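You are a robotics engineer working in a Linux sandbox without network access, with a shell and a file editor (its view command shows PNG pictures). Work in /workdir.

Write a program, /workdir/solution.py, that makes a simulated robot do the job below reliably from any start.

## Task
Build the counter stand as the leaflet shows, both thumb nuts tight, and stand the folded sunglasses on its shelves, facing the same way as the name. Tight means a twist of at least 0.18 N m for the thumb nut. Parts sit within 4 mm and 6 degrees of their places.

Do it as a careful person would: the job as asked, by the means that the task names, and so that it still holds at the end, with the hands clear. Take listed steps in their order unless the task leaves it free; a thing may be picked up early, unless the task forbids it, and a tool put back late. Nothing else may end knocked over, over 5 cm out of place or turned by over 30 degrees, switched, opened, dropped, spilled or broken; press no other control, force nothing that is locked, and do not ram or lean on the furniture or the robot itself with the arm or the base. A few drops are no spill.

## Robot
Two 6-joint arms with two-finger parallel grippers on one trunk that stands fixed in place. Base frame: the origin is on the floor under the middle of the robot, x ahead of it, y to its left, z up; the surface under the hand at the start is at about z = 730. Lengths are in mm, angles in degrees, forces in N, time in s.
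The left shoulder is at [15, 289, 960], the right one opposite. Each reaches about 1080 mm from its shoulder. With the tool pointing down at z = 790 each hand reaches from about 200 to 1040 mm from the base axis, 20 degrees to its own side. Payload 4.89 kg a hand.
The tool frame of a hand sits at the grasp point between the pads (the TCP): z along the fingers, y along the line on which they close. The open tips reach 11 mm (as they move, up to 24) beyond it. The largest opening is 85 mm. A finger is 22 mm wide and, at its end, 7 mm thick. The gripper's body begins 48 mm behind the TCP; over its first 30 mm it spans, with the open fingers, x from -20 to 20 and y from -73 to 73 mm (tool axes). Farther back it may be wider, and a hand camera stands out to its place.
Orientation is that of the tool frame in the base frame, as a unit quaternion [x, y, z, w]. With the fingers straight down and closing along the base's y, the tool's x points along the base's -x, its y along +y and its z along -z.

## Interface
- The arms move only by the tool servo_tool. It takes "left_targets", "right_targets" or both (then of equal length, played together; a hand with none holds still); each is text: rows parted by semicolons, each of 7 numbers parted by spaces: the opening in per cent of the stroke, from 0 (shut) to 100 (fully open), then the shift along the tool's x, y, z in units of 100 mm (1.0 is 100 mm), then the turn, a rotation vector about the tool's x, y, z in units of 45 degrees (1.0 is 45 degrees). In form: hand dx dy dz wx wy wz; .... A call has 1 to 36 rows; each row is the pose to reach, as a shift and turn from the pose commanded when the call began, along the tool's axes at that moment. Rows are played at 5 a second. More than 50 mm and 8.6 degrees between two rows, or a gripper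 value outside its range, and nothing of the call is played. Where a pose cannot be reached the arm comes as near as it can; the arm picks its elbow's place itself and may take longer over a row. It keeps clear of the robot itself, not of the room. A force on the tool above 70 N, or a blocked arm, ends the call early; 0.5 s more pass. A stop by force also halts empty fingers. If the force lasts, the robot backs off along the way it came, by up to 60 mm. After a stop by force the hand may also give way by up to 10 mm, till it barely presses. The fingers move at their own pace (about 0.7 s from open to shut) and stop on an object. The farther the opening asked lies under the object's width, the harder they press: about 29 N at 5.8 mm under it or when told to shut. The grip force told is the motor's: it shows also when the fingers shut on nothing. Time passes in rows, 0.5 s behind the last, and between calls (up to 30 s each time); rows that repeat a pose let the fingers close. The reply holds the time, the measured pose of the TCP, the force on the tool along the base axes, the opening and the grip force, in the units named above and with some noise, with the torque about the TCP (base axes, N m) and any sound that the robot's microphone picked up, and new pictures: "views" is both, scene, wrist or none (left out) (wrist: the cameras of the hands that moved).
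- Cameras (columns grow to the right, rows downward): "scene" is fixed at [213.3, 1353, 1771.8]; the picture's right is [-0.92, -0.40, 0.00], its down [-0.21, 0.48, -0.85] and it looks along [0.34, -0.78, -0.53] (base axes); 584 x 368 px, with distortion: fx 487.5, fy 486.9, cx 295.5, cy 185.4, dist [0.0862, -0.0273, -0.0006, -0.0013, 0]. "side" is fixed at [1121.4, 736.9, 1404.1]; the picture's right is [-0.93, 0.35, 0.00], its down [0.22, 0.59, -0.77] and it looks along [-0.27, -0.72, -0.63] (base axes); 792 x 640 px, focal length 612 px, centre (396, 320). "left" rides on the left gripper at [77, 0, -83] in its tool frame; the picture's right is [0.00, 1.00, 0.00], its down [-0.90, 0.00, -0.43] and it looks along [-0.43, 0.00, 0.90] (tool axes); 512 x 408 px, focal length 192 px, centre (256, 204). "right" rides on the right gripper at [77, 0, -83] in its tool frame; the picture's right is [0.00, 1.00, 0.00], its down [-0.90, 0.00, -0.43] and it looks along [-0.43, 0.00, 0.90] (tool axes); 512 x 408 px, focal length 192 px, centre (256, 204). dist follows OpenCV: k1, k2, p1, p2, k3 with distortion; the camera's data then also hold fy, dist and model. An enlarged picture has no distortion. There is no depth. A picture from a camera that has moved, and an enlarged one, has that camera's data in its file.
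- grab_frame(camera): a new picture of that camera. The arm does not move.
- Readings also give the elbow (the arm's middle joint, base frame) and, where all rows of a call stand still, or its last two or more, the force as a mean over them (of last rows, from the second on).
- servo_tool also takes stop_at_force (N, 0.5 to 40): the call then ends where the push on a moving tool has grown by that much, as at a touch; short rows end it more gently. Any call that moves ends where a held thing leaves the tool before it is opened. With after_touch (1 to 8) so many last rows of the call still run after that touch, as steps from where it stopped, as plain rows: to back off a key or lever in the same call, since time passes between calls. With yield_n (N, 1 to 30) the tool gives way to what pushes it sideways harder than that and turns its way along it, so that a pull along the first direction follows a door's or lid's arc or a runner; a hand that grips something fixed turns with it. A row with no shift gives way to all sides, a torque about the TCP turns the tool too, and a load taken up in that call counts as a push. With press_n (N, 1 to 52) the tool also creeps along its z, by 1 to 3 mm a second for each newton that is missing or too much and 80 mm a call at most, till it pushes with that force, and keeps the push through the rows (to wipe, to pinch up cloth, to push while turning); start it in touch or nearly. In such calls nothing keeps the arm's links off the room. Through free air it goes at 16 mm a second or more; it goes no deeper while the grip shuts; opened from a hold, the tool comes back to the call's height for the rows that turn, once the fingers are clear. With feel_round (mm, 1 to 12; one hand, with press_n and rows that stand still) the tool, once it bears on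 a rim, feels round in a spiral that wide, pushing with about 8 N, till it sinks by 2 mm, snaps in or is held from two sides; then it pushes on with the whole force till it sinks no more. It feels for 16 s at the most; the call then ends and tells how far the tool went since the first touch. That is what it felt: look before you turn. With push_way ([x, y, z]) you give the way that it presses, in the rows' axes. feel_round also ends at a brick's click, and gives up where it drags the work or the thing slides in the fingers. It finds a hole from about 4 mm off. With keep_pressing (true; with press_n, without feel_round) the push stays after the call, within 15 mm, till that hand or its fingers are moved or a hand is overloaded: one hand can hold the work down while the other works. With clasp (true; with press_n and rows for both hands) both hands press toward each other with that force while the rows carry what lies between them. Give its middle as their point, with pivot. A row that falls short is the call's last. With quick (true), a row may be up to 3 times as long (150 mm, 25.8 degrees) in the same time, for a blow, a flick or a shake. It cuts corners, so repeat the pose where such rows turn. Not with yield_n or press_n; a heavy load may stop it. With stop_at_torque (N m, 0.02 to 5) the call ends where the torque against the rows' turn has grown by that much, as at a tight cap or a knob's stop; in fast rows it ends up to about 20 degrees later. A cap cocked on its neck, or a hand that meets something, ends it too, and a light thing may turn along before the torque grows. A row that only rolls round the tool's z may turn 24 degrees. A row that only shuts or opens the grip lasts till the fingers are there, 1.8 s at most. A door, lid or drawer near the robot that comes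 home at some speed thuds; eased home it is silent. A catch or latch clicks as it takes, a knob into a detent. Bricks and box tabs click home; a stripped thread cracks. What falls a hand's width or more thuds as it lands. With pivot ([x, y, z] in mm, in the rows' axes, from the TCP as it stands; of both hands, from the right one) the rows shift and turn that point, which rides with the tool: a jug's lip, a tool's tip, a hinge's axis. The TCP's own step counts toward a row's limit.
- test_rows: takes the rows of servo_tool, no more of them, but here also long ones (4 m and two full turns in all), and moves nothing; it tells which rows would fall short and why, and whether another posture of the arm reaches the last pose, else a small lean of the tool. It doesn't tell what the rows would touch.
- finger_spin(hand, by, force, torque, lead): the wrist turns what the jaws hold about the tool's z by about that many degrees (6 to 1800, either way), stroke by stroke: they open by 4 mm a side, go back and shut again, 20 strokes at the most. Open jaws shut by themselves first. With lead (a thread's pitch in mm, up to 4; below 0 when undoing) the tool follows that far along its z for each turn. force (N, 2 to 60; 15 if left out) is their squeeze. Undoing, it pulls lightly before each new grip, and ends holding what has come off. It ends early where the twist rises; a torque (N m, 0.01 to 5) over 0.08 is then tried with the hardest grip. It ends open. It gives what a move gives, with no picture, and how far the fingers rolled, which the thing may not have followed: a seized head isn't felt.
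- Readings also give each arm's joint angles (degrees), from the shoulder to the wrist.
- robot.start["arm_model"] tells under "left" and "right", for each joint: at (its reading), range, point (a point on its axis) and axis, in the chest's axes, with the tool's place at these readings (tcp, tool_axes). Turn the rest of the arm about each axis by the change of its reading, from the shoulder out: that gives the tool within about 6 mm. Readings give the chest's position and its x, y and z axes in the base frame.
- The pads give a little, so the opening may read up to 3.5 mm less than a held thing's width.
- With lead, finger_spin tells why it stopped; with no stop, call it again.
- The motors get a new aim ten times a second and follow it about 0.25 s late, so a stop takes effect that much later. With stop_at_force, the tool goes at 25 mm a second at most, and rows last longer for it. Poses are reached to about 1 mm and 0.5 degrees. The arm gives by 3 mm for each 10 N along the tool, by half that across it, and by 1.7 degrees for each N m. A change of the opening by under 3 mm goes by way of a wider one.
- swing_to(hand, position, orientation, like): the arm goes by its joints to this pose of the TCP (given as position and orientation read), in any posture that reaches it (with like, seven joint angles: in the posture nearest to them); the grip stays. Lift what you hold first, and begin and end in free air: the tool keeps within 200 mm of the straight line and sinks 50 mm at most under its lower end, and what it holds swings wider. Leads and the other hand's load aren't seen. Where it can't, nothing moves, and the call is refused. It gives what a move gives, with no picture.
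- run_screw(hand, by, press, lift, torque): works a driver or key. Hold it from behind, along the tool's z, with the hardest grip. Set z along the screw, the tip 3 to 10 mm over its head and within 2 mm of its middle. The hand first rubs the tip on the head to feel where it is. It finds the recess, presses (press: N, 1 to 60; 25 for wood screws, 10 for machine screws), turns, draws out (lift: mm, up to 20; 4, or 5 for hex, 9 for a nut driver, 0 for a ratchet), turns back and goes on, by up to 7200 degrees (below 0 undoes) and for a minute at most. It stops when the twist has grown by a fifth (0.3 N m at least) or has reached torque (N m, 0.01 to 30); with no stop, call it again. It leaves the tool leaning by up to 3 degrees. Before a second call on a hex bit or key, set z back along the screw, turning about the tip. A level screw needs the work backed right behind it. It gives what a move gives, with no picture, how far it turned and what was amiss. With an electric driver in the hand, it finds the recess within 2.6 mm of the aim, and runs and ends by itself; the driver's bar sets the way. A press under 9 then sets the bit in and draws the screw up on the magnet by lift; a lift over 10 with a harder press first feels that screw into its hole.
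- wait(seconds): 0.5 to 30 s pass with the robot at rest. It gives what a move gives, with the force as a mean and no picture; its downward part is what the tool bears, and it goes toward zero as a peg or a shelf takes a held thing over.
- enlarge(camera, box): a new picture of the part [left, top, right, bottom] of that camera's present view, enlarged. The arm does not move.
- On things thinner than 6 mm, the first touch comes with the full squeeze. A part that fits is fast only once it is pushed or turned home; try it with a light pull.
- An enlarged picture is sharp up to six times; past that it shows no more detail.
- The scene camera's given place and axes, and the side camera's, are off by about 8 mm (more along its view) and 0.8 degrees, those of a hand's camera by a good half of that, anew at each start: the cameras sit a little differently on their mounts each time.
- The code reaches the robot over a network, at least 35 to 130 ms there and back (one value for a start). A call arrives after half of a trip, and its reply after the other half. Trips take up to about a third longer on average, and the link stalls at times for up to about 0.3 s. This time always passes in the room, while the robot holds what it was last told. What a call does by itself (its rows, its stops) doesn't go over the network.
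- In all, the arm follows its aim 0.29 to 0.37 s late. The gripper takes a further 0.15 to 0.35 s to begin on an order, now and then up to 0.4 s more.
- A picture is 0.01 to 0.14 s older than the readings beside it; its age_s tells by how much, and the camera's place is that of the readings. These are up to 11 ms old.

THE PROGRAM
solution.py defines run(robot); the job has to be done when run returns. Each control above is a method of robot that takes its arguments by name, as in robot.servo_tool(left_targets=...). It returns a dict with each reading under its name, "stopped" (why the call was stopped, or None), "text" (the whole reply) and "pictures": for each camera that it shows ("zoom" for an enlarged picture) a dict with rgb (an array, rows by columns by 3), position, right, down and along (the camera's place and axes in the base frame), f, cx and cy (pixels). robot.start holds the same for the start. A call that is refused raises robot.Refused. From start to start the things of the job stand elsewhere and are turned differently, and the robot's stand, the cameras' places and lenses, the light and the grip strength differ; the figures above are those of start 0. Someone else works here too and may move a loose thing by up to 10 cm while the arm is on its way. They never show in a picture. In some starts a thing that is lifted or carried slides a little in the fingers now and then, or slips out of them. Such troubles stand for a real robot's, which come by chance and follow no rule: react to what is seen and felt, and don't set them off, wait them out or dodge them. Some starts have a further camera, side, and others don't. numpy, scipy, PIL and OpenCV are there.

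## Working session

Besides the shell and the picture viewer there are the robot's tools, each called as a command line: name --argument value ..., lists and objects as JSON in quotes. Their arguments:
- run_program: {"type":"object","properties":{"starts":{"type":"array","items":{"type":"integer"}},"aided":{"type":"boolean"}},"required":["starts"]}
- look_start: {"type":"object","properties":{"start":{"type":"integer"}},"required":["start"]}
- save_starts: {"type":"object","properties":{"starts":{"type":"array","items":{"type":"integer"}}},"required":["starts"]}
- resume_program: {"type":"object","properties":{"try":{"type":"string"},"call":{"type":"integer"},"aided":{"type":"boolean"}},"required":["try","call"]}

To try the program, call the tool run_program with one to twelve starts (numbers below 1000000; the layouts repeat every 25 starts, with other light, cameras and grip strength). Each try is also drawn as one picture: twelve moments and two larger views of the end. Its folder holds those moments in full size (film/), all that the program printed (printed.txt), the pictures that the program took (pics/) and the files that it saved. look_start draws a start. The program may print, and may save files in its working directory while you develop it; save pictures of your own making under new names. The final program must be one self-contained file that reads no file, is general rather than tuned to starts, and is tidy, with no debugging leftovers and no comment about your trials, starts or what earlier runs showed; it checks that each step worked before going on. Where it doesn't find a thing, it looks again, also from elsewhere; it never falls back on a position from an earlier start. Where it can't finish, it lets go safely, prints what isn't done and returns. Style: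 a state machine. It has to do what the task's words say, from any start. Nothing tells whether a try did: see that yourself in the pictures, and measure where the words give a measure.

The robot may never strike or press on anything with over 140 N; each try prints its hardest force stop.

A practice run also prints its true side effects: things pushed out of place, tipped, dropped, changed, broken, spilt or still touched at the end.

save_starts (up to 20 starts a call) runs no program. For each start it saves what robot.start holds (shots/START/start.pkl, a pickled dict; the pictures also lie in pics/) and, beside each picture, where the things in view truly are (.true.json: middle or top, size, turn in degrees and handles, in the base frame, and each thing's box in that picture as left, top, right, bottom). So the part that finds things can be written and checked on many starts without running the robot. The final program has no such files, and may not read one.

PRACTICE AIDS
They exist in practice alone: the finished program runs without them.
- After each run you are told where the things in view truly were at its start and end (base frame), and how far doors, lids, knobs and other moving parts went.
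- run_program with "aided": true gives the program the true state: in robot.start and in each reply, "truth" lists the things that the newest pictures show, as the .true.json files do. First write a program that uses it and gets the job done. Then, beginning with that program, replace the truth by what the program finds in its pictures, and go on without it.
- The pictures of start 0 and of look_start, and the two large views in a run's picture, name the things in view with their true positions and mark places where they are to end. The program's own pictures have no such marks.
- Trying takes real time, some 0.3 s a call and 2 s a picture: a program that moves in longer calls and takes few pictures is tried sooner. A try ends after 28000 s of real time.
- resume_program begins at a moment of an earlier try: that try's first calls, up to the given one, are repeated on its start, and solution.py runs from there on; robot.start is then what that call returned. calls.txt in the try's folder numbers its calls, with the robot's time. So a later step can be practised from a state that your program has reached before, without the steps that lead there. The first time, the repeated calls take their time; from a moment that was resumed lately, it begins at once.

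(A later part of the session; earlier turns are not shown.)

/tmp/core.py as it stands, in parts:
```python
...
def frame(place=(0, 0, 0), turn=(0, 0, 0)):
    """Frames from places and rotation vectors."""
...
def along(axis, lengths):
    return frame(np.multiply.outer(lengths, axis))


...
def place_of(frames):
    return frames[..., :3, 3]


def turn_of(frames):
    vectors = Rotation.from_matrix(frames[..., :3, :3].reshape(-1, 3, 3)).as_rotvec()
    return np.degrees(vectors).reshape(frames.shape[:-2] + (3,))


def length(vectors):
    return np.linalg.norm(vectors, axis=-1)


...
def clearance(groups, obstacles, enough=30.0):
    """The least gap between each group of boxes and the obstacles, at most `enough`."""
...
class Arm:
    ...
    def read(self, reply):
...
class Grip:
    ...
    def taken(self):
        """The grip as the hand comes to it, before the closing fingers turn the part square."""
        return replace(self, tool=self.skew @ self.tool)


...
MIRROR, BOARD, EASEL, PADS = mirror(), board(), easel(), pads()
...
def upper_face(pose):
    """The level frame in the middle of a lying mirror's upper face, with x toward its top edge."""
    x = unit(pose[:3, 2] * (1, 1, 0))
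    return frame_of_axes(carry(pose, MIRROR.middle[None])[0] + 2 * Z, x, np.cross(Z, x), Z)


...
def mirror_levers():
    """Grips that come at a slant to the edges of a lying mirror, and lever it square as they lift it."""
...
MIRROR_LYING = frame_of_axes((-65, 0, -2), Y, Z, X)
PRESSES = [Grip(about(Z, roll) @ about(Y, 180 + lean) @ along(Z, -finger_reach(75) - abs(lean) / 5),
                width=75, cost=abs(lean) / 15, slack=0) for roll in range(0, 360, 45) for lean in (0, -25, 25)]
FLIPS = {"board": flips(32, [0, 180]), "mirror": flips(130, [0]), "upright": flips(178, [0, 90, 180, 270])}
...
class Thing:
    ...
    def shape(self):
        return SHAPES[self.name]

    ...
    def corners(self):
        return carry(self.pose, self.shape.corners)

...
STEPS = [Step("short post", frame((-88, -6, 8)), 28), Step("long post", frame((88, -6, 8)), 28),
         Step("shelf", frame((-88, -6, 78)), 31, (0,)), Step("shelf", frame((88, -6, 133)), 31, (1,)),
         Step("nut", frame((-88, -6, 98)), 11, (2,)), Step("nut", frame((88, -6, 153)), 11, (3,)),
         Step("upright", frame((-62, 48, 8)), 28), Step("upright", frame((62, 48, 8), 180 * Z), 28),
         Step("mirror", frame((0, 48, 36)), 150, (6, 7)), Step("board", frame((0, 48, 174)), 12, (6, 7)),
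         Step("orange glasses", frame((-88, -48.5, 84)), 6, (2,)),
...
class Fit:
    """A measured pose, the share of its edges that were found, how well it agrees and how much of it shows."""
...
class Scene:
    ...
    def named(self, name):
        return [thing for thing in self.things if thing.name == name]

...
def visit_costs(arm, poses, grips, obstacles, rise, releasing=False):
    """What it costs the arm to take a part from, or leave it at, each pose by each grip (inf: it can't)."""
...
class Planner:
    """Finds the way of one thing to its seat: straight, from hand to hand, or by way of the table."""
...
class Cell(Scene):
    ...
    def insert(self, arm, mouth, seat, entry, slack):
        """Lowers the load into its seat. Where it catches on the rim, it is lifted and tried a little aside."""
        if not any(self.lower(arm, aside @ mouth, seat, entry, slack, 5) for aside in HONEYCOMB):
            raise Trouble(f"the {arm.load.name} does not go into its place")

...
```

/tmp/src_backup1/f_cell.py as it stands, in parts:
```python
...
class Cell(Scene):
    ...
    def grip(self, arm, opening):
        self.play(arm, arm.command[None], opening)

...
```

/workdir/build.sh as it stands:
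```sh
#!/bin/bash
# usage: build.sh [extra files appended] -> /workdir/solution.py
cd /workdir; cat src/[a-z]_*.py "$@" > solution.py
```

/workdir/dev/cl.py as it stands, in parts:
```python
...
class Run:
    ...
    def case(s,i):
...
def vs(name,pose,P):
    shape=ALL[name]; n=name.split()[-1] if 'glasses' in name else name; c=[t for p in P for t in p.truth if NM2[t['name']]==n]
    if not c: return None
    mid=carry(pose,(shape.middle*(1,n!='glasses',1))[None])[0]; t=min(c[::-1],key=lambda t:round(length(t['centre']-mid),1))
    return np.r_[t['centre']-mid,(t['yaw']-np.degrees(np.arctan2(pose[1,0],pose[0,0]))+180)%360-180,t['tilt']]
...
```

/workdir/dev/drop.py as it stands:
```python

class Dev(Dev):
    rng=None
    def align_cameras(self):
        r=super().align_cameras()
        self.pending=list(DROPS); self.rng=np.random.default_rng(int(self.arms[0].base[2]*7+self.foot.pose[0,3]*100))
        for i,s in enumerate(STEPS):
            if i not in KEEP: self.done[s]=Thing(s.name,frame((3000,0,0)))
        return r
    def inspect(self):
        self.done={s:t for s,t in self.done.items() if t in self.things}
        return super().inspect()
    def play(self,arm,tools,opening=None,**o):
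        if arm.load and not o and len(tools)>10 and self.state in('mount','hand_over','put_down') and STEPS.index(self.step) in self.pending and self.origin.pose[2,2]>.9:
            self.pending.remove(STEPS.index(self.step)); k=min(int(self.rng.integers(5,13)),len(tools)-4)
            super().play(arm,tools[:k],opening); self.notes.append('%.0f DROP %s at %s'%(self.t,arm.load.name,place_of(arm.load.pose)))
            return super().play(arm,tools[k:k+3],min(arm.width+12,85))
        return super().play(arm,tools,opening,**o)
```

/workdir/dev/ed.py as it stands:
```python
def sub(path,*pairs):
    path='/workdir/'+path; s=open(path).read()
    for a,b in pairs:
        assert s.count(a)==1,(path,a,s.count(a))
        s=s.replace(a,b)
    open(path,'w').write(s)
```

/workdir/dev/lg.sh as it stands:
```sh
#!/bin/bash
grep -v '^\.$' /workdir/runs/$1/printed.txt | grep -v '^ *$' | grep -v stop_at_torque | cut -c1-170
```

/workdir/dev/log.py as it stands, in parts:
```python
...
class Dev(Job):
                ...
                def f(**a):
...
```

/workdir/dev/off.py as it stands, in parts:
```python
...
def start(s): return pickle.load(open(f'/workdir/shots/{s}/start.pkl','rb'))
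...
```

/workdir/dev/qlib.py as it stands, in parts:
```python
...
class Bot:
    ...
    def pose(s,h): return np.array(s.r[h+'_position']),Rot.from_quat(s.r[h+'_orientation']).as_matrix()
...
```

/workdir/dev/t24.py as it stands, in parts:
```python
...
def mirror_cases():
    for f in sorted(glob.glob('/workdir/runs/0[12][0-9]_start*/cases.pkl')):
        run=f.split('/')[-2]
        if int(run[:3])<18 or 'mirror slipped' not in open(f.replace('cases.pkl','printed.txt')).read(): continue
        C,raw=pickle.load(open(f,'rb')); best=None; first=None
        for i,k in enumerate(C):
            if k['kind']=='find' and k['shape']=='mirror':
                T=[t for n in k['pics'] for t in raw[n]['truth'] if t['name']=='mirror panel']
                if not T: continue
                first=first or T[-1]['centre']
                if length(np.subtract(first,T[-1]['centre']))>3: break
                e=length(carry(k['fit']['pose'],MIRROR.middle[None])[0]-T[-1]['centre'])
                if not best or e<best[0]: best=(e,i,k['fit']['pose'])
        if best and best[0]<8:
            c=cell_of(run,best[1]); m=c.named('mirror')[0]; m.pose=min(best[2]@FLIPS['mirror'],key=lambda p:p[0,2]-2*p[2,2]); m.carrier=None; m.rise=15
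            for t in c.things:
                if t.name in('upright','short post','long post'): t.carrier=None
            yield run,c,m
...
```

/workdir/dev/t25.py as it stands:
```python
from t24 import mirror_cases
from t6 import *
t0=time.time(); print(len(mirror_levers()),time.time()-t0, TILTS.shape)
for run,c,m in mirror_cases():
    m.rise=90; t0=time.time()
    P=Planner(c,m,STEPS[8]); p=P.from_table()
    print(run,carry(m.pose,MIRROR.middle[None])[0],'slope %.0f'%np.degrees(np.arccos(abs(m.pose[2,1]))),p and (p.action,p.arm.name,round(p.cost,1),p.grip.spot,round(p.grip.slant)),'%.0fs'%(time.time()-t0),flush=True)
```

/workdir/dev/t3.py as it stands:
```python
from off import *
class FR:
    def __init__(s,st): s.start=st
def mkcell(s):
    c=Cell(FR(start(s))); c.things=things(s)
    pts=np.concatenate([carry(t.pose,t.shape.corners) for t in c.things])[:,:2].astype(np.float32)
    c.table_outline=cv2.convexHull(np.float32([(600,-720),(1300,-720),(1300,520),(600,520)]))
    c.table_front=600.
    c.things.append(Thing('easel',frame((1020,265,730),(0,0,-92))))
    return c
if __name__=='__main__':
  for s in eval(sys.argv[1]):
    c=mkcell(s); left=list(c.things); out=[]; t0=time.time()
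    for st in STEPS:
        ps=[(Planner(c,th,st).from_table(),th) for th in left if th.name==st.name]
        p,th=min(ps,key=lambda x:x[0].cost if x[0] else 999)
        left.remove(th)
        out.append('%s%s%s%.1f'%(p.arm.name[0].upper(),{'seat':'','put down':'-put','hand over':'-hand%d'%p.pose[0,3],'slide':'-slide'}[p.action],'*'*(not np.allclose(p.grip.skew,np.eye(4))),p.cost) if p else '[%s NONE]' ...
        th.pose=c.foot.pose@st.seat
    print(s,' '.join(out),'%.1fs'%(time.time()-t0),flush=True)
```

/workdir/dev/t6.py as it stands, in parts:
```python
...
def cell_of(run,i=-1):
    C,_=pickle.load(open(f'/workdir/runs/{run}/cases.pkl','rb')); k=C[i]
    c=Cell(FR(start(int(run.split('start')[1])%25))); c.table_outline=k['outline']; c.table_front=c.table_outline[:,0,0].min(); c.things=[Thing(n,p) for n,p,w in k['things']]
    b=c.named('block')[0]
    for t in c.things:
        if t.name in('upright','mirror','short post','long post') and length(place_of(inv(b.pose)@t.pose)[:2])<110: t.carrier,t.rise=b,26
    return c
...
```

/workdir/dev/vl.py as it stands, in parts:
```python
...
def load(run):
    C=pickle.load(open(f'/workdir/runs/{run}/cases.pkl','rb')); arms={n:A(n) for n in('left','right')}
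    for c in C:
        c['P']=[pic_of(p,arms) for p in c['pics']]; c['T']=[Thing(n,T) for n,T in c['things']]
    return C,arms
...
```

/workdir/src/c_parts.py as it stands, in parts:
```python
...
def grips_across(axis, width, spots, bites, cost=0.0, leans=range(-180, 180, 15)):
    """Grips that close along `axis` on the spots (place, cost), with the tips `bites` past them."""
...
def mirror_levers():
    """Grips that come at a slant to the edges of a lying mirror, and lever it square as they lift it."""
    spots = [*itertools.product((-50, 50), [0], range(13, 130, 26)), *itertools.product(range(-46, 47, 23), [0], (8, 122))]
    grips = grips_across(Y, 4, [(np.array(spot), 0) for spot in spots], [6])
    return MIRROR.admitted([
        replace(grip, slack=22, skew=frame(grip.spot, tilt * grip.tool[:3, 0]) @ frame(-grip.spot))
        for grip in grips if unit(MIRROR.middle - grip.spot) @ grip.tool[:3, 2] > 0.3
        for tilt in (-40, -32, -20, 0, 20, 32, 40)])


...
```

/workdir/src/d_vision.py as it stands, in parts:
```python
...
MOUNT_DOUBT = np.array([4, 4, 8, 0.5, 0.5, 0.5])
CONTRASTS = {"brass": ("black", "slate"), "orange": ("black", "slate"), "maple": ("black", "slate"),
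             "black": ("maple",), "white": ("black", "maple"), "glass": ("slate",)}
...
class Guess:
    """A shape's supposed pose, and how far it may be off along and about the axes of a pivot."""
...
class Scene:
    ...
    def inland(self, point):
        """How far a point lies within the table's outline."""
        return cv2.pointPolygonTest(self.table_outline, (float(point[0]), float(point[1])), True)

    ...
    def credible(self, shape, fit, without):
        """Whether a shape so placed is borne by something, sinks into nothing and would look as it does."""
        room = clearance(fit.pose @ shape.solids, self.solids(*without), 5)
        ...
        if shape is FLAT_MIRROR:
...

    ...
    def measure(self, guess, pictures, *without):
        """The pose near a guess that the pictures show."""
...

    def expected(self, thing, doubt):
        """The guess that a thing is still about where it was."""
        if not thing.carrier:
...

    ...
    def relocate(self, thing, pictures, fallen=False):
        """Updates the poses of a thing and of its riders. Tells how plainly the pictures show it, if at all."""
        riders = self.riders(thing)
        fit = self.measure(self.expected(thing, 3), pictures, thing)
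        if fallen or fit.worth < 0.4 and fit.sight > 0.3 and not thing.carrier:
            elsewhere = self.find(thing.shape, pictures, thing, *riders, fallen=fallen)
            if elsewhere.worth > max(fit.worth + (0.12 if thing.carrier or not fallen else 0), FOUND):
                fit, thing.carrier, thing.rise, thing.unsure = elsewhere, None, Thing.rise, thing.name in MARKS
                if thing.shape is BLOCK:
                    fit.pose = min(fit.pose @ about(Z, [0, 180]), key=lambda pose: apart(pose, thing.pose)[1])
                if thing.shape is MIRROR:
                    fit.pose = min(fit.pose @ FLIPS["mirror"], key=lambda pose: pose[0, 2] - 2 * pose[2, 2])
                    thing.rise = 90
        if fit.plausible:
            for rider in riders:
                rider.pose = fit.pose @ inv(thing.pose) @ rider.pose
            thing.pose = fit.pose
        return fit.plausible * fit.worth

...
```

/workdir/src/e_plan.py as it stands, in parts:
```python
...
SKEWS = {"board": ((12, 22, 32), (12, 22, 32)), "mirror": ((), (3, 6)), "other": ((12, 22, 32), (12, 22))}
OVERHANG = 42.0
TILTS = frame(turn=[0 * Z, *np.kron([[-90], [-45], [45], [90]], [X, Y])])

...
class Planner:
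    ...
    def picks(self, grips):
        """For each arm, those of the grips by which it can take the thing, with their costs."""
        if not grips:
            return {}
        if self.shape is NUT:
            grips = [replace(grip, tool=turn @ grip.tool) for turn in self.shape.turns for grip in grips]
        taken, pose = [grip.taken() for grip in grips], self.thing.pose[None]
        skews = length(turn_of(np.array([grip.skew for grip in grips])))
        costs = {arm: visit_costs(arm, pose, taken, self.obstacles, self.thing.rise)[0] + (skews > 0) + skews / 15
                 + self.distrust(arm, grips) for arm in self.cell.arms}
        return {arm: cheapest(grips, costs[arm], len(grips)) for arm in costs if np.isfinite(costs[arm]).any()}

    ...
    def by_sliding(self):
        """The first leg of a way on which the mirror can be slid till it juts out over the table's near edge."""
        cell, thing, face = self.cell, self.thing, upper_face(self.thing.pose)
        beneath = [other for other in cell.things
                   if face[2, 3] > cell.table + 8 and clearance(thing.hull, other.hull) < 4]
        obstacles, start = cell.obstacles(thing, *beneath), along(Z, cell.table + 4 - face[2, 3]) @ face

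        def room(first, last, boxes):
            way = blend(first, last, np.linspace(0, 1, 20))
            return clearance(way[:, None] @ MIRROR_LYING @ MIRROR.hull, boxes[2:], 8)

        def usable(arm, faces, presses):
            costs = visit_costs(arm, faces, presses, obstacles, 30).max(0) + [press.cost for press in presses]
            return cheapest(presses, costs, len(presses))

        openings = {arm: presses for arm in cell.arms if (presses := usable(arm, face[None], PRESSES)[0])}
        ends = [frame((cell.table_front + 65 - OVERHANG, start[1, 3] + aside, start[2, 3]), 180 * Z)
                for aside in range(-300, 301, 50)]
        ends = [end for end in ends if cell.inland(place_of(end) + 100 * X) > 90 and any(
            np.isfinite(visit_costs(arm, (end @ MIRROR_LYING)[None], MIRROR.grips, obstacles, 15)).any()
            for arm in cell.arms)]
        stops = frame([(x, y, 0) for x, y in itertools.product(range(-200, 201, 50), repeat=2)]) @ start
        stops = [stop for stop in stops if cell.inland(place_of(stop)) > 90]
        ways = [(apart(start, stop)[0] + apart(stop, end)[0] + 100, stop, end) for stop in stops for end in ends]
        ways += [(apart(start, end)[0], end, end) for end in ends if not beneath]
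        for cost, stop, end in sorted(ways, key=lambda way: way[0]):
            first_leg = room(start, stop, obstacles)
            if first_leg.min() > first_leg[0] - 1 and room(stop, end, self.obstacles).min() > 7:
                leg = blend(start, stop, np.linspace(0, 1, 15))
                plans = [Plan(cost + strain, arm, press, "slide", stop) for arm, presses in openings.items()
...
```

```bash
cd /workdir; bash dev/lg.sh 027_start344 | awk '/slipped/{c=1} c' | grep -v 'measure \(foot\|block\|upright\)' | cut -c1-160 | head -52; cat dev/cl.py
```

```text
mount: the mirror slipped out of the hand
 366 RECOVER mirror
 371 SEARCH mirror
     #62 measure mirror q0.80 a0.59 s1.03 shift [-0.  -0.6 -0.8] [ 3.3 -0.4 -0. ] | true [-10.9  16.6   0.7] yaw -0 tilt 7
     #63 find mirror q0.83 a0.57 s0.71 at [772.5 238.1 758. ] up [0. 1. 0.] | true [  58.7 -259.4   73. ] yaw 112 tilt 7
     #64 measure mirror q0.90 a0.50 s1.95 shift [ 0.  -0.  -0.1] [ 0.   0.1 -0. ] | true [-10.9  16.7   0.9] yaw -0 tilt 7
     #65 find mirror q0.75 a0.77 s0.81 at [853.6 300.3 729.6] up [-0.2 -0.3  0.9] | true [  -5.1 -240.6   40.8] yaw 27 tilt 7
     plan mirror left seat 1.7 spot (0, 0, 116) w 4 skew 0 lean 30 cpu 0
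 428 APPROACH mirror
     #66 measure mirror q0.74 a0.48 s0.68 shift [-3.9  1.4 -0. ] [ 0.  -0.   0.6] | true [  -1.2 -242.    40.8] yaw 26 tilt 7
 464 TAKE mirror
     #67 measure mirror q0.56 a-0.04 s0.62 shift [0.4 0.3 0. ] [-0.  -0.  -0.1] | true [  -1.6 -242.3   40.8] yaw 26 tilt 7
take: the mirror is no longer between the fingers
 473 RECOVER mirror
     plan mirror left seat 1.8 spot (0, 0, 116) w 4 skew 0 lean 30 cpu 0
 480 APPROACH mirror
     #68 measure mirror q0.41 a0.25 s0.91 shift [ 3.3 -1.3  0. ] [ 0. -0.  1.] | true [  -4.5 -240.7   40.8] yaw 25 tilt 7
     #69 find mirror q0.00 a0.00 s0.00 at [0. 0. 0.] up [0. 0. 1.] | true [858.  38. 766.] yaw -92 tilt 7
 488 TAKE mirror
     #70 measure mirror q0.45 a0.14 s0.76 shift [ 0.4 -0.5  0. ] [-0.   0.  -1.3] | true [  -4.9 -240.1   40.8] yaw 26 tilt 7
     clasp w 0.0 24.5 F [ 0.  -0.1 -0.6]
take: the fingers did not find the mirror
 500 RECOVER mirror
     plan mirror left seat 2.2 spot (-32, 0, 124) w 4 skew 0 lean 40 cpu 0
 506 APPROACH mirror
     #71 measure mirror q0.44 a0.23 s0.89 shift [ 0.5 -0.5  0. ] [-0.   0.  -1.4] | true [  -5.  -240.1   40.8] yaw 27 tilt 7
     #72 find mirror q0.00 a0.00 s0.00 at [0. 0. 0.] up [0. 0. 1.] | true [858.  38. 766.] yaw -92 tilt 7
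 509 TAKE mirror
     #73 measure mirror q0.46 a0.16 s0.53 shift [-0.1 -0.1  0. ] [0.  0.  0.2] | true [  -4.9 -240.    40.8] yaw 26 tilt 7
     clasp w 0.2 26.7 F [0.3 0.6 0.8]
take: the fingers did not find the mirror
 522 RECOVER mirror
     plan mirror left seat 2.3 spot (-32, 0, 124) w 4 skew 0 lean 40 cpu 0
 527 APPROACH mirror
     #74 measure mirror q0.73 a0.51 s0.68 shift [-3.4  1.   0. ] [0.  0.  0.4] | true [  -1.6 -241.1   40.8] yaw 26 tilt 7
 536 TAKE mirror
     #75 measure mirror q0.74 a0.45 s0.48 shift [-1.5  0.2 -0. ] [-0.   0.  -0.1] | true [  -0.1 -241.3   40.8] yaw 26 tilt 7
     clasp w 0.2 26.8 F [ 0.1  0.8 -0.7]
take: the fingers did not find the mirror
 548 RECOVER mirror
     plan mirror left seat 2.9 spot (0, 0, 116) w 4 skew 0 lean 30 cpu 0
 553 APPROACH mirror
     #76 measure mirror q0.73 a0.47 s0.68 shift [-0.6  0.3 -0. ] [-0.  -0.   0.1] | true [  -1.1 -241.4   40.8] yaw 26 tilt 7
 557 TAKE mirror
     #77 measure mirror q0.50 a0.08 s0.62 shift [-1.   0.2  0. ] [-0.  -0.  -0.6] | true [  -0.1 -241.7   40.8] yaw 27 tilt 7
     clasp w 0.1 26.3 F [-0.4  0.3 -0.3]
take: the fingers did not find the mirror
 569 RECOVER mirror
     plan mirror left seat 3.0 spot (0, 0, 116) w 4 skew 0 lean 30 cpu 5
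 574 APPROACH mirror
     #78 measure mirror q0.44 a0.31 s0.91 shift [ 3.9 -1.9  0. ] [ 0. -0. -0.] | true [  -5.  -239.5   40.8] yaw 26 tilt 7
     #79 find mirror q0.00 a0.00 s0.00 at [0. 0. 0.] up [0. 0. 1.] | true [858.  38. 766.] yaw -92 tilt 7
from vl import *
ALL=dict(SHAPES,stud=STUD,pads=PADS)
NEWCAMS=pickle.load(open('/workdir/dev/newcams.pkl','rb'))
class Run:
    def __init__(s,run):
        s.C,s.raw=pickle.load(open(f'/workdir/runs/{run}/cases.pkl','rb')); s.arms={n:A(n) for n in('left','right')}; s.cache={}; s.name=run
        if not s.raw[0].get('new'):
            st=start(int(run.split('start')[1]))
            for h in s.arms:
                d=st['pictures'][h]; m=frame_of_axes(d['position'],d['right'],d['down'],d['along'])
                far={('4','right'):4.04,('12','right'):2.4}.get((run.split('start')[1],h),0)
                b=place_of(m@along(Z,-far)@inv(CAMERA_MOUNT))-place_of(Arm(h,st).tool)
                for p in s.raw.values():
                    if p['arm']==h: p['mount']=frame(-b)@p['mount']@along(Z,-far)
    def pic(s,n):
        if n not in s.cache:
            if len(s.cache)>40: s.cache.clear()
            s.cache[n]=pic_of(s.raw[n],s.arms); s.cache[n].truth=s.raw[n]['truth']
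        return s.cache[n]
    def case(s,i):
        c=s.C[i]; S=Scene(); S.table_outline=c['outline']; S.things=[Thing(n,p) for n,p,w in c['things']]
        for n,(e,t) in c['cams'].items(): s.arms[n].errors,s.arms[n].table_tone=e[:6],t
        if s.name in NEWCAMS and c['state'] not in('survey','align_cameras'):
            for n,a in s.arms.items(): a.errors=NEWCAMS[s.name][n][:6]
        wo=[t for t,(n,p,w) in zip(S.things,c['things']) if w]
        held=c['state'] in('mount','hand_over','put_down','put_back') and 'guess' in c and c['guess'][2][4]>=5
        for a in s.arms.values(): a.load=wo[0] if held else None
        g=Guess(ALL[c['shape']],*c['guess']) if 'guess' in c else None
        return S,g,[s.pic(n) for n in c['pics']],wo
NM2=dict(NM,**{'sample sunglasses':'glasses'})
def vs(name,pose,P):
    shape=ALL[name]; n=name.split()[-1] if 'glasses' in name else name; c=[t for p in P for t in p.truth if NM2[t['name']]==n]
    if not c: return None
    mid=carry(pose,(shape.middle*(1,n!='glasses',1))[None])[0]; t=min(c[::-1],key=lambda t:round(length(t['centre']-mid),1))
    return np.r_[t['centre']-mid,(t['yaw']-np.degrees(np.arctan2(pose[1,0],pose[0,0]))+180)%360-180,t['tilt']]
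def show(run,idx,k=.8,cols=3,tint=False,crop=None):
    R=Run(run) if isinstance(run,str) else run; ims=[]
    for i in idx:
        S,g,P,wo=R.case(i); c=R.C[i]; sh=ALL[c['shape']]
        for p in P[:4]:
            ims.append(draw(p,[(sh,c['fit']['pose'])]+([(sh,g.pose,(0,0,255))] if g and 0 else []),k,boxes=S.solids(*wo),label='#%d %s'%(i,p.arm.name),crop=crop))
            if tint: ims.append(cv2.resize(cv2.cvtColor((p.tint(sh.colour)*255).astype(np.uint8),cv2.COLOR_GRAY2BGR),None,fx=k,fy=k))
    mont(ims,cols)
if __name__=='__main__': show(sys.argv[1],eval(sys.argv[2]),*map(eval,sys.argv[3:]))
```

```bash
cd /workdir/dev; python3 cl.py 027_start344 '[62,64]' 1.0 3; cat > /tmp/d1.py <<'EOF'
import sys; sys.path.insert(0,'/workdir/dev')
from t6 import *
c=cell_of('027_start328',77); m=c.named('mirror')[0]; C,_=pickle.load(open('/workdir/runs/027_start328/cases.pkl','rb'))
m.pose=min(C[77]['fit']['pose']@FLIPS['mirror'],key=lambda p:p[0,2]-2*p[2,2]); m.carrier=None; m.rise=90
print(c.table_front,c.table_outline[:,0].tolist()); print(m.corners[:,:2].round().tolist())
for t in c.things: print(t.name,t.pose[:3,3],turn_of(t.pose)[2].round(),clearance(m.hull,t.hull,100))
P=Planner(c,m,STEPS[8]); face=upper_face(m.pose)
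for a in c.arms: print(a.name,np.isfinite(visit_costs(a,face[None],PRESSES,P.obstacles,30)).sum())
EOF
python3 /tmp/d1.py
```

```text
import 1.7
import 1.3
600.0 [[1315.0, -375.0], [1310.0, -75.0], [1305.0, -20.0], [1065.0, 510.0], [1030.0, 515.0], [955.0, 515.0], [600.0, 510.0], [600.0, -215.0], [610.0, -715.0], [835.0, -720.0], [1310.0, -720.0], [1315.0, -715.0]]
[[736.0, 242.0], [731.0, 372.0], [736.0, 242.0], [731.0, 372.0], [619.0, 237.0], [614.0, 367.0], [619.0, 237.0], [614.0, 367.0]]
easel [1009.16  233.5   730.  ] -94.0 100.0
block [843.4  238.66 730.  ] -95.0 5.156392541854274
short post [845.38 -19.84 738.3 ] -90.0 100.0
long post [ 846.08 -195.57  738.3 ] -90.0 100.0
mirror [677.65 239.53 732.  ] -126.0 -3.9999999999999996
upright [899.76 -44.62 737.9 ] -91.0 100.0
upright [ 900.72 -167.81  737.7 ] 89.0 100.0
orange glasses [702.16 -24.94 730.  ] -104.0 100.0
nut [ 838.57 -332.58  730.  ] 44.0 100.0
nut [ 743.44 -241.3   730.  ] 167.0 100.0
board [1046.43 -284.26  730.  ] -176.0 100.0
shelf [1008.87 -112.21  730.  ] 39.0 100.0
shelf [ 760.31 -446.1   730.  ] -175.0 100.0
white glasses [ 662.87 -203.81  730.  ] -122.0 100.0
foot [ 852.26 -106.79  730.16] -90.0 100.0
left 21
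right 5
```

View /tmp/m.png

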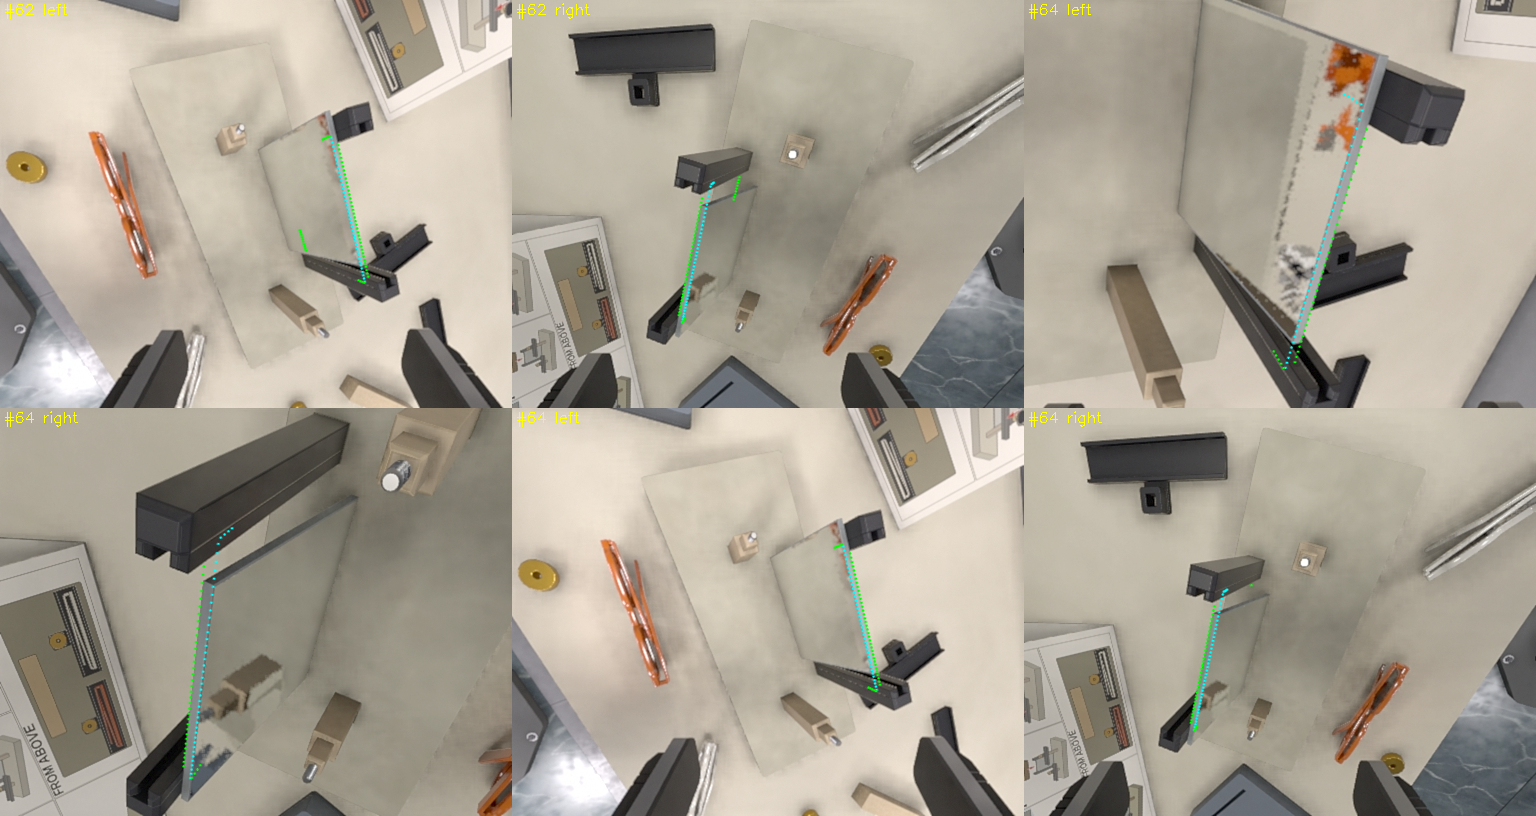

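```bash
cd /workdir/dev; cat > /tmp/d2.py <<'EOF'
import sys; sys.path.insert(0,'/workdir/dev')
from cl import *
R=Run('027_start344')
for i in (62,64):
    S,g,P,wo=R.case(i)
    for d in ((15,15,3,6,6,6),(25,25,5,10,10,10),(40,40,10,15,15,15)):
        t0=time.time(); f=S.measure(Guess(MIRROR,g.pose,g.pose@along(Z,65),np.array(d,float)),P,*wo)
        print(i,d,'q%.2f a%.2f s%.2f'%(f.quality,f.agreement,f.sight),vs('mirror',f.pose,P),S.credible(MIRROR,f,wo),'%.1fs'%(time.time()-t0))
EOF
python3 /tmp/d2.py; sed -n 280,350p ../src/d_vision.py
```

```text
import 2.3
62 (15, 15, 3, 6, 6, 6) q0.94 a0.69 s1.45 [-0.55  0.3   0.68 -0.3   7.  ] True 1.1s
62 (25, 25, 5, 10, 10, 10) q0.77 a0.58 s1.07 [-8.84 22.66  1.28  0.08  7.  ] False 0.6s
62 (40, 40, 10, 15, 15, 15) q0.67 a0.53 s1.31 [-24.07  21.71  -0.71   0.08   7.  ] False 0.7s
64 (15, 15, 3, 6, 6, 6) q0.91 a0.50 s1.95 [-12.11  17.36   0.94  -0.21   7.  ] False 1.5s
64 (25, 25, 5, 10, 10, 10) q0.91 a0.50 s1.95 [-11.98  17.39   0.96  -0.16   7.  ] False 1.2s
64 (40, 40, 10, 15, 15, 15) q0.91 a0.51 s1.94 [-11.94  17.42   0.97  -0.23   7.  ] False 1.4s

@dataclass
class Guess:
    """A shape's supposed pose, and how far it may be off along and about the axes of a pivot."""
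    shape: Shape
    pose: np.ndarray
    pivot: np.ndarray
    doubt: np.ndarray

    def poses(self, shifts):
        return self.pivot @ shifted(shifts) @ inv(self.pivot) @ self.pose

    def search(self, views, shifts=None, scatter=None):
        """The shift that the views speak for most, by random search from the given or from likely shifts."""
        rng = np.random.default_rng(1)
        doubt = np.asarray(self.doubt, float)
        if shifts is None:
            shifts, scatter = rng.normal(size=(600, 6)) * doubt * np.linspace(0, 1.5, 600)[:, None], doubt * 0.4
        shifts = shifts[:, None]
        for chains, share in zip((60, 30, 16, 10, 6, 4, 2, 1, 1), (1, 0.8, 0.6, 0.45, 0.3, 0.2, 0.12, 0.1, 0)):
            flat = shifts.reshape(-1, 6)
            tolerance = 1 + share * min(np.max(scatter), 4)
            poses = self.poses(flat)
            gains, sights = np.hstack([sum(view.agreement(batch, tolerance) for view in views)
                                       for batch in np.array_split(poses, len(poses) // 1000 + 1)])
            strains = ((flat / np.maximum(doubt, 1e-6)) ** 2).sum(1)
            scores = (gains / (sights + 0.4) - 0.004 * strains).reshape(shifts.shape[:2])
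            best = shifts[np.arange(len(shifts)), scores.argmax(1)][np.argsort(-scores.max(1))]
            cells = np.round(best / (6 * share * scatter + 1e-3))
            best = best[np.sort(np.unique(cells, axis=0, return_index=True)[1])[:chains]]
            count = 10 + 100 // chains
            steps = rng.normal(size=(len(best), count, 6)) * scatter * share
            shifts = best[:, None] + steps * (np.arange(count) > 0)[:, None]
        return best[0]

    def matches(self, picture, pose, reach, boxes):
        screens = np.concatenate([picture.screens, boxes, pose @ self.shape.solids])
        return picture.edge_matches(self.shape.edges, pose, reach, screens)

    def adjust(self, matches, shift, reach, arms=()):
        """Fits the shift to the matches, and with it the errors of `arms`. Also gives the misses."""
        doubt = np.concatenate([self.doubt] + [MOUNT_DOUBT] * len(arms))
        values = np.concatenate([shift] + [arm.errors for arm in arms])
        count = sum(len(match.points) for match in matches)
        matches = matches + [match for arm in arms for match in arm.landmarks]
        probes = np.vstack([0 * doubt, 0.01 * np.eye(len(doubt))])
        weights = np.concatenate([match.weights * match.found for match in matches])
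        for _ in range(4):
            shifts, *errors = np.split(values + probes, 1 + len(arms), 1)
            poses, errors = self.poses(shifts), dict(zip(arms, errors))
            misses = np.hstack([match.misses(poses, errors.get(match.picture.arm, match.picture.arm.errors))
                                for match in matches])
            slopes = (misses[1:] - misses[0]) * 100 * doubt[:, None]
            trust = 0.15 * weights / (1 + (misses[0] / reach) ** 2) ** 1.5
            values -= doubt * np.linalg.solve((slopes * trust) @ slopes.T + np.eye(len(doubt)),
                                              slopes @ (trust * misses[0]) + values / np.maximum(doubt, 1e-9))
        for arm, errors in zip(arms, values[6:].reshape(-1, 6)):
            arm.errors = errors
        return values[:6], misses[0, :count]

    def polish(self, pictures, boxes, shift, reaches=(2.5, 1.5, 1, 1), arms=()):
        """Draws the shape's edges onto those in the pictures."""
        quality = 0.0
        for reach in reaches:
            pose = self.poses(shift)
            matches = list(filter(None, (self.matches(picture, pose, reach, boxes) for picture in pictures)))
            if matches:
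                shift, misses = self.adjust(matches, shift, reach, arms)
                hits = (np.concatenate([match.found for match in matches]) > 0) & (np.abs(misses) < 2)
                quality = np.average(hits, weights=np.concatenate([match.weights for match in matches]))
        return Fit(self.poses(shift), quality)
```

```bash
cd /workdir/dev; cat > t26.py <<'EOF'
from cl import *
import glob,os
for f in sorted(glob.glob('/workdir/runs/02[0-9]_start*/cases.pkl')):
    run=f.split('/')[-2]
    if 'SEARCH' not in open(f.replace('cases.pkl','printed.txt')).read(): continue
    R=Run(run)
    for i,c in enumerate(R.C):
        if c['kind']=='measure' and c['state']=='search' and c['guess'][2][3]==1.5 and c['shape'] not in('foot','block'):
            S,g,P,wo=R.case(i); o=Fit(**c['fit']); n=Fit(**R.C[i+1]['fit']); out=[]
            for d in ((15,15,3,6,6,6),(12,12,12,8,8,8)):
                f=S.measure(Guess(g.shape,g.pose,g.pose@frame(g.shape.middle),np.array(d,float)),P,*wo); v=vs(c['shape'],f.pose,P)
                out.append('w%.2f m%.2f e%s'%(f.worth,f.merit,'-' if v is None else '%.0f'%length(v[:3])))
            e=lambda f:(lambda v:'-' if v is None else '%.0f'%length(v[:3]))(vs(c['shape'],f.pose,P))
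            print(run[:3],run[9:],i,c['shape'][:8],'| exp w%.2f m%.2f e%s'%(o.worth,o.merit,e(o)),'| find w%.2f m%.2f e%s |'%(n.worth,n.merit,e(n)),*out,flush=True)
EOF
timeout 560 python3 t26.py
```

```text
import 1.5
020 73 116 orange g | exp w-0.42 m-0.27 e120 | find w0.43 m0.27 e1 | w-0.21 m-0.13 e112 w-0.47 m-0.31 e125
021 0 67 mirror | exp w-0.45 m-0.23 e193 | find w0.03 m0.01 e342 | w0.21 m0.13 e178 w0.13 m0.08 e173
021 0 71 mirror | exp w-0.39 m-0.28 e188 | find w0.62 m0.51 e11 | w-0.20 m-0.15 e181 w-0.19 m-0.15 e192
021 11 63 mirror | exp w0.22 m0.12 e222 | find w0.39 m0.28 e3 | w0.20 m0.11 e218 w0.26 m0.14 e226
021 43 62 upright | exp w-0.50 m-0.29 e134 | find w0.37 m0.14 e293 | w-0.20 m-0.13 e81 w-0.17 m-0.09 e110
021 43 90 mirror | exp w-0.07 m-0.02 e345 | find w0.75 m0.53 e1 | w-0.02 m-0.01 e343 w-0.08 m-0.03 e357
021 7 65 mirror | exp w-0.06 m-0.03 e363 | find w0.85 m0.61 e1 | w0.14 m0.06 e374 w0.19 m0.08 e374
022 101 51 shelf | exp w-0.66 m-0.45 e174 | find w0.82 m0.56 e1 | w-0.58 m-0.40 e164 w-0.56 m-0.38 e163
023 204 40 short po | exp w-0.10 m-0.05 e211 | find w0.80 m0.51 e1 | w0.01 m0.00 e211 w0.14 m0.07 e209
023 205 89 upright | exp w-0.09 m-0.05 e98 | find w0.40 m0.24 e3 | w0.09 m0.05 e90 w0.10 m0.05 e93
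023 211 96 mirror | exp w0.68 m0.40 e1 | find w0.47 m0.17 e267 | w0.71 m0.41 e2 w0.70 m0.41 e2
023 211 98 mirror | exp w0.66 m0.48 e1 | find w0.09 m0.06 e74 | w0.65 m0.48 e1 w0.65 m0.48 e1
023 212 57 shelf | exp w-0.61 m-0.41 e185 | find w0.74 m0.50 e0 | w-0.60 m-0.40 e184 w-0.60 m-0.40 e185
023 218 95 upright | exp w-0.54 m-0.31 e124 | find w0.77 m0.45 e1 | w-0.07 m-0.03 e153 w-0.13 m-0.07 e117
025 312 80 upright | exp w-0.16 m-0.09 e88 | find w0.55 m0.24 e173 | w0.02 m0.01 e75 w0.16 m0.08 e76
025 321 62 shelf | exp w0.00 m0.00 e185 | find w0.76 m0.52 e0 | w0.00 m0.00 e185 w0.00 m0.00 e185
025 321 96 upright | exp w-0.38 m-0.21 e149 | find w0.57 m0.38 e1 | w-0.14 m-0.07 e144 w-0.09 m-0.04 e135
026 325 56 upright | exp w-0.43 m-0.24 e123 | find w0.66 m0.24 e94 | w-0.07 m-0.03 e152 w-0.10 m-0.05 e136
026 325 149 mirror | exp w-0.41 m-0.22 e172 | find w0.69 m0.39 e3 | w0.10 m0.06 e170 w0.18 m0.11 e163
026 328 66 mirror | exp w-0.14 m-0.06 e196 | find w0.72 m0.52 e4 | w0.07 m0.03 e243 w0.55 m0.29 e177
026 331 66 mirror | exp w-0.49 m-0.18 e354 | find w0.73 m0.46 e0 | w-0.25 m-0.09 e356 w0.10 m0.03 e376
026 333 65 mirror | exp w-0.26 m-0.10 e1019 | find w0.32 m0.21 e948 | w-0.08 m-0.03 e1006 w0.32 m0.19 e970
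026 337 65 mirror | exp w-0.15 m-0.08 e107 | find w0.41 m0.27 e2 | w-0.01 m-0.00 e110 w-0.05 m-0.02 e99
026 340 68 mirror | exp w-0.45 m-0.24 e343 | find w0.78 m0.37 e2 | w-0.29 m-0.17 e337 w-0.27 m-0.17 e339
026 344 56 upright | exp w-0.43 m-0.25 e148 | find w0.63 m0.44 e0 | w-0.25 m-0.13 e131 w-0.29 m-0.16 e133
026 344 80 mirror | exp w0.25 m0.14 e145 | find w0.69 m0.50 e3 | w0.17 m0.09 e148 w0.30 m0.17 e145
026 347 61 mirror | exp w-0.07 m-0.04 e169 | find w0.88 m0.55 e25 | w0.14 m0.09 e128 w0.19 m0.11 e138
027 328 68 mirror | exp w-0.09 m-0.04 e272 | find w0.82 m0.59 e2 | w0.13 m0.06 e327 w-0.10 m-0.04 e270
027 337 66 mirror | exp w-0.24 m-0.12 e267 | find w0.52 m0.37 e3 | w-0.13 m-0.07 e259 w-0.10 m-0.05 e273
027 340 67 mirror | exp w-0.21 m-0.08 e105 | find w0.72 m0.51 e1 | w0.09 m0.06 e96 w0.11 m0.07 e97
027 344 62 mirror | exp w0.59 m0.30 e20 | find w0.57 m0.24 e276 | w0.69 m0.41 e1 w0.57 m0.29 e16
027 344 64 mirror | exp w0.50 m0.33 e20 | find w0.77 m0.35 e244 | w0.50 m0.33 e21 w0.50 m0.33 e21
```

```bash
cd /workdir; cat > /tmp/e3.py <<'EOF'
import sys; sys.path.insert(0,'/workdir/dev')
from ed import sub
sub('src/d_vision.py',
('''        fit = self.measure(self.expected(thing, 3), pictures, thing)
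''','''        fit = self.measure(self.expected(thing, 3), pictures, thing)
        if fallen and thing.carrier:
            guess = Guess(thing.shape, thing.pose, thing.pose @ frame(thing.shape.middle), LODGED_DOUBT)
            lodged = self.measure(guess, pictures, thing)
            fit = lodged if lodged.worth > max(fit.worth + 0.06, 0.4) else fit
'''),
('''CONTRASTS = ''','''LODGED_DOUBT = np.array([15, 15, 3, 6, 6, 6])
CONTRASTS = '''))
sub('src/e_plan.py',
('''OVERHANG = 42.0
''','''BALANCE = 26.0
'''),
('''        """The first leg of a way on which the mirror can be slid till it juts out over the table's near edge."""
''','''        """The first leg of a way on which the mirror is slid till its middle is `BALANCE` from the table's edge."""
'''),
('''        ends = [frame((cell.table_front + 65 - OVERHANG, start[1, 3] + aside, start[2, 3]), 180 * Z)
                for aside in range(-300, 301, 50)]
        ends = [end for end in ends if cell.inland(place_of(end) + 100 * X) > 90 and any(
            np.isfinite(visit_costs(arm, (end @ MIRROR_LYING)[None], MIRROR.grips, obstacles, 15)).any()
            for arm in cell.arms)]
''','''        square, levers = 90 * np.round(turn_of(start) / 90), [grip.taken() for grip in mirror_levers()]
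        ends = frame([(cell.table_front + BALANCE, y, start[2, 3]) for y in start[1, 3] + np.arange(-300, 301, 50)], square)
        ends = [end for end in ends if cell.inland(place_of(end) + 100 * X) > 90 and any(
            np.isfinite(visit_costs(arm, (end @ MIRROR_LYING)[None], levers, obstacles, 15)).any() for arm in cell.arms)]
'''))
EOF
python3 /tmp/e3.py; ./build.sh dev/log.py; cd dev; python3 t25.py; awk 'length>120{print FILENAME": "FNR}' ../src/*.py
```

```text
import 2.1
2016 0.5385112762451172 (9, 4, 4)
021_start11 [913.3  98.3 752.2] slope 17 ('hand over', 'left', np.float64(6.6), array([50,  0, 39]), 32) 2s
021_start43 [623.  272.8 732. ] slope 0 ('hand over', 'right', np.float64(8.7), (-44, 0, 116), 0) 1s
021_start7 [752.  322.5 749.3] slope 16 ('hand over', 'left', np.float64(11.5), array([-46,   0, 122]), 32) 5s
026_start325 [ 702.7 -235.5  788.5] slope 90 ('seat', 'right', np.float64(1.1), (0, 0, 116), 0) 0s
026_start328 [804.4  85.9 759. ] slope 20 ('hand over', 'left', np.float64(6.7), array([ 50,   0, 117]), 20) 4s
026_start331 [968.1 204.9 732. ] slope 0 ('slide', 'left', np.float64(600.2), (0, 0, 0), 0) 3s
026_start337 [961.4  53.8 752.7] slope 17 ('hand over', 'left', np.float64(13.5), array([-23,   0,   8]), 40) 3s
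026_start340 [867.2 237.2 758. ] slope 0 ('hand over', 'left', np.float64(9.8), array([-50,   0,  39]), 32) 1s
026_start344 [863.3 181.3 768.2] slope 0 ('hand over', 'left', np.float64(7.1), array([50,  0, 39]), 32) 3s
026_start347 [829.8  71.3 751.7] slope 26 None 5s
027_start328 [675.1 305.  732. ] slope 0 ('slide', 'left', np.float64(49.3), (0, 0, 0), 0) 2s
027_start337 [967.6 275.9 745.2] slope 13 ('hand over', 'left', np.float64(17.8), array([-23,   0, 122]), 40) 3s
027_start340 [855.7 -95.  768.1] slope 0 ('hand over', 'right', np.float64(17.7), array([ 46,   0, 122]), 32) 2s
../src/c_parts.py: 308
../src/e_plan.py: 261
../src/e_plan.py: 263
```

```bash
cd /workdir; cat > /tmp/e4.py <<'EOF'
import sys; sys.path.insert(0,'/workdir/dev')
from ed import sub
sub('src/c_parts.py',
('''    spots = [*itertools.product((-50, 50), [0], range(13, 130, 26)), *itertools.product(range(-46, 47, 23), [0], (8, 122))]
    grips = grips_across(Y, 4, [(np.array(spot), 0) for spot in spots], [6])
''','''    spots = [*itertools.product((-50, 50), range(13, 130, 26)), *itertools.product(range(-46, 47, 23), (8, 122))]
    grips = grips_across(Y, 4, [(x * X + z * Z, 0) for x, z in spots], [6])
'''))
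sub('src/e_plan.py',
('''        square, levers = 90 * np.round(turn_of(start) / 90), [grip.taken() for grip in mirror_levers()]
        ends = frame([(cell.table_front + BALANCE, y, start[2, 3]) for y in start[1, 3] + np.arange(-300, 301, 50)], square)
        ends = [end for end in ends if cell.inland(place_of(end) + 100 * X) > 90 and any(
            np.isfinite(visit_costs(arm, (end @ MIRROR_LYING)[None], levers, obstacles, 15)).any() for arm in cell.arms)]
''','''        levers = [grip.taken() for grip in mirror_levers()]
        ends = [frame((cell.table_front + BALANCE, start[1, 3] + aside, start[2, 3]), 90 * np.round(turn_of(start) / 90))
                for aside in range(-300, 301, 50)]
        ends = [end for end in ends if cell.inland(place_of(end) + 100 * X) > 90 and any(
            np.isfinite(visit_costs(arm, (end @ MIRROR_LYING)[None], levers, obstacles, 15)).any()
            for arm in cell.arms)]
'''),
('''        levers = [grip.taken() for grip in mirror_levers()]
        ends = [frame((cell.table_front + BALANCE, start[1, 3] + aside, start[2, 3]), 90 * np.round(turn_of(start) / 90))
''','''        square, levers = 90 * np.round(turn_of(start) / 90), [grip.taken() for grip in mirror_levers()]
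        ends = [frame((cell.table_front + BALANCE, start[1, 3] + aside, start[2, 3]), square)
'''),
('''        skews = length(turn_of(np.array([grip.skew for grip in grips])))
''','''        skews = np.array([grip.slant for grip in grips])
'''))
EOF
python3 /tmp/e4.py; awk 'length>120{print FILENAME": "FNR}' src/*.py; ./build.sh dev/log.py; cd dev; timeout 500 python3 fake.py '[0,7]' upright
```

```text
import 2.3
0 done 12 t 814 calls 346 pics 100 cpu 50 ['516 mount: the upright slipped out of the hand', '516 recover upright', '519 search upright'] {11: 612} []
7 done 12 t 809 calls 367 pics 102 cpu 66 ['513 mount: the upright slipped out of the hand', '513 recover upright', '516 search upright'] {} []
```

```bash
cd /workdir; ./build.sh dev/log.py dev/drop.py; echo >> solution.py; echo 'KEEP=[0,1,2,3,6,7,8]; DROPS=[7,8]' >> solution.py; python3 -c "import solution"
```

```text
(no output)
```

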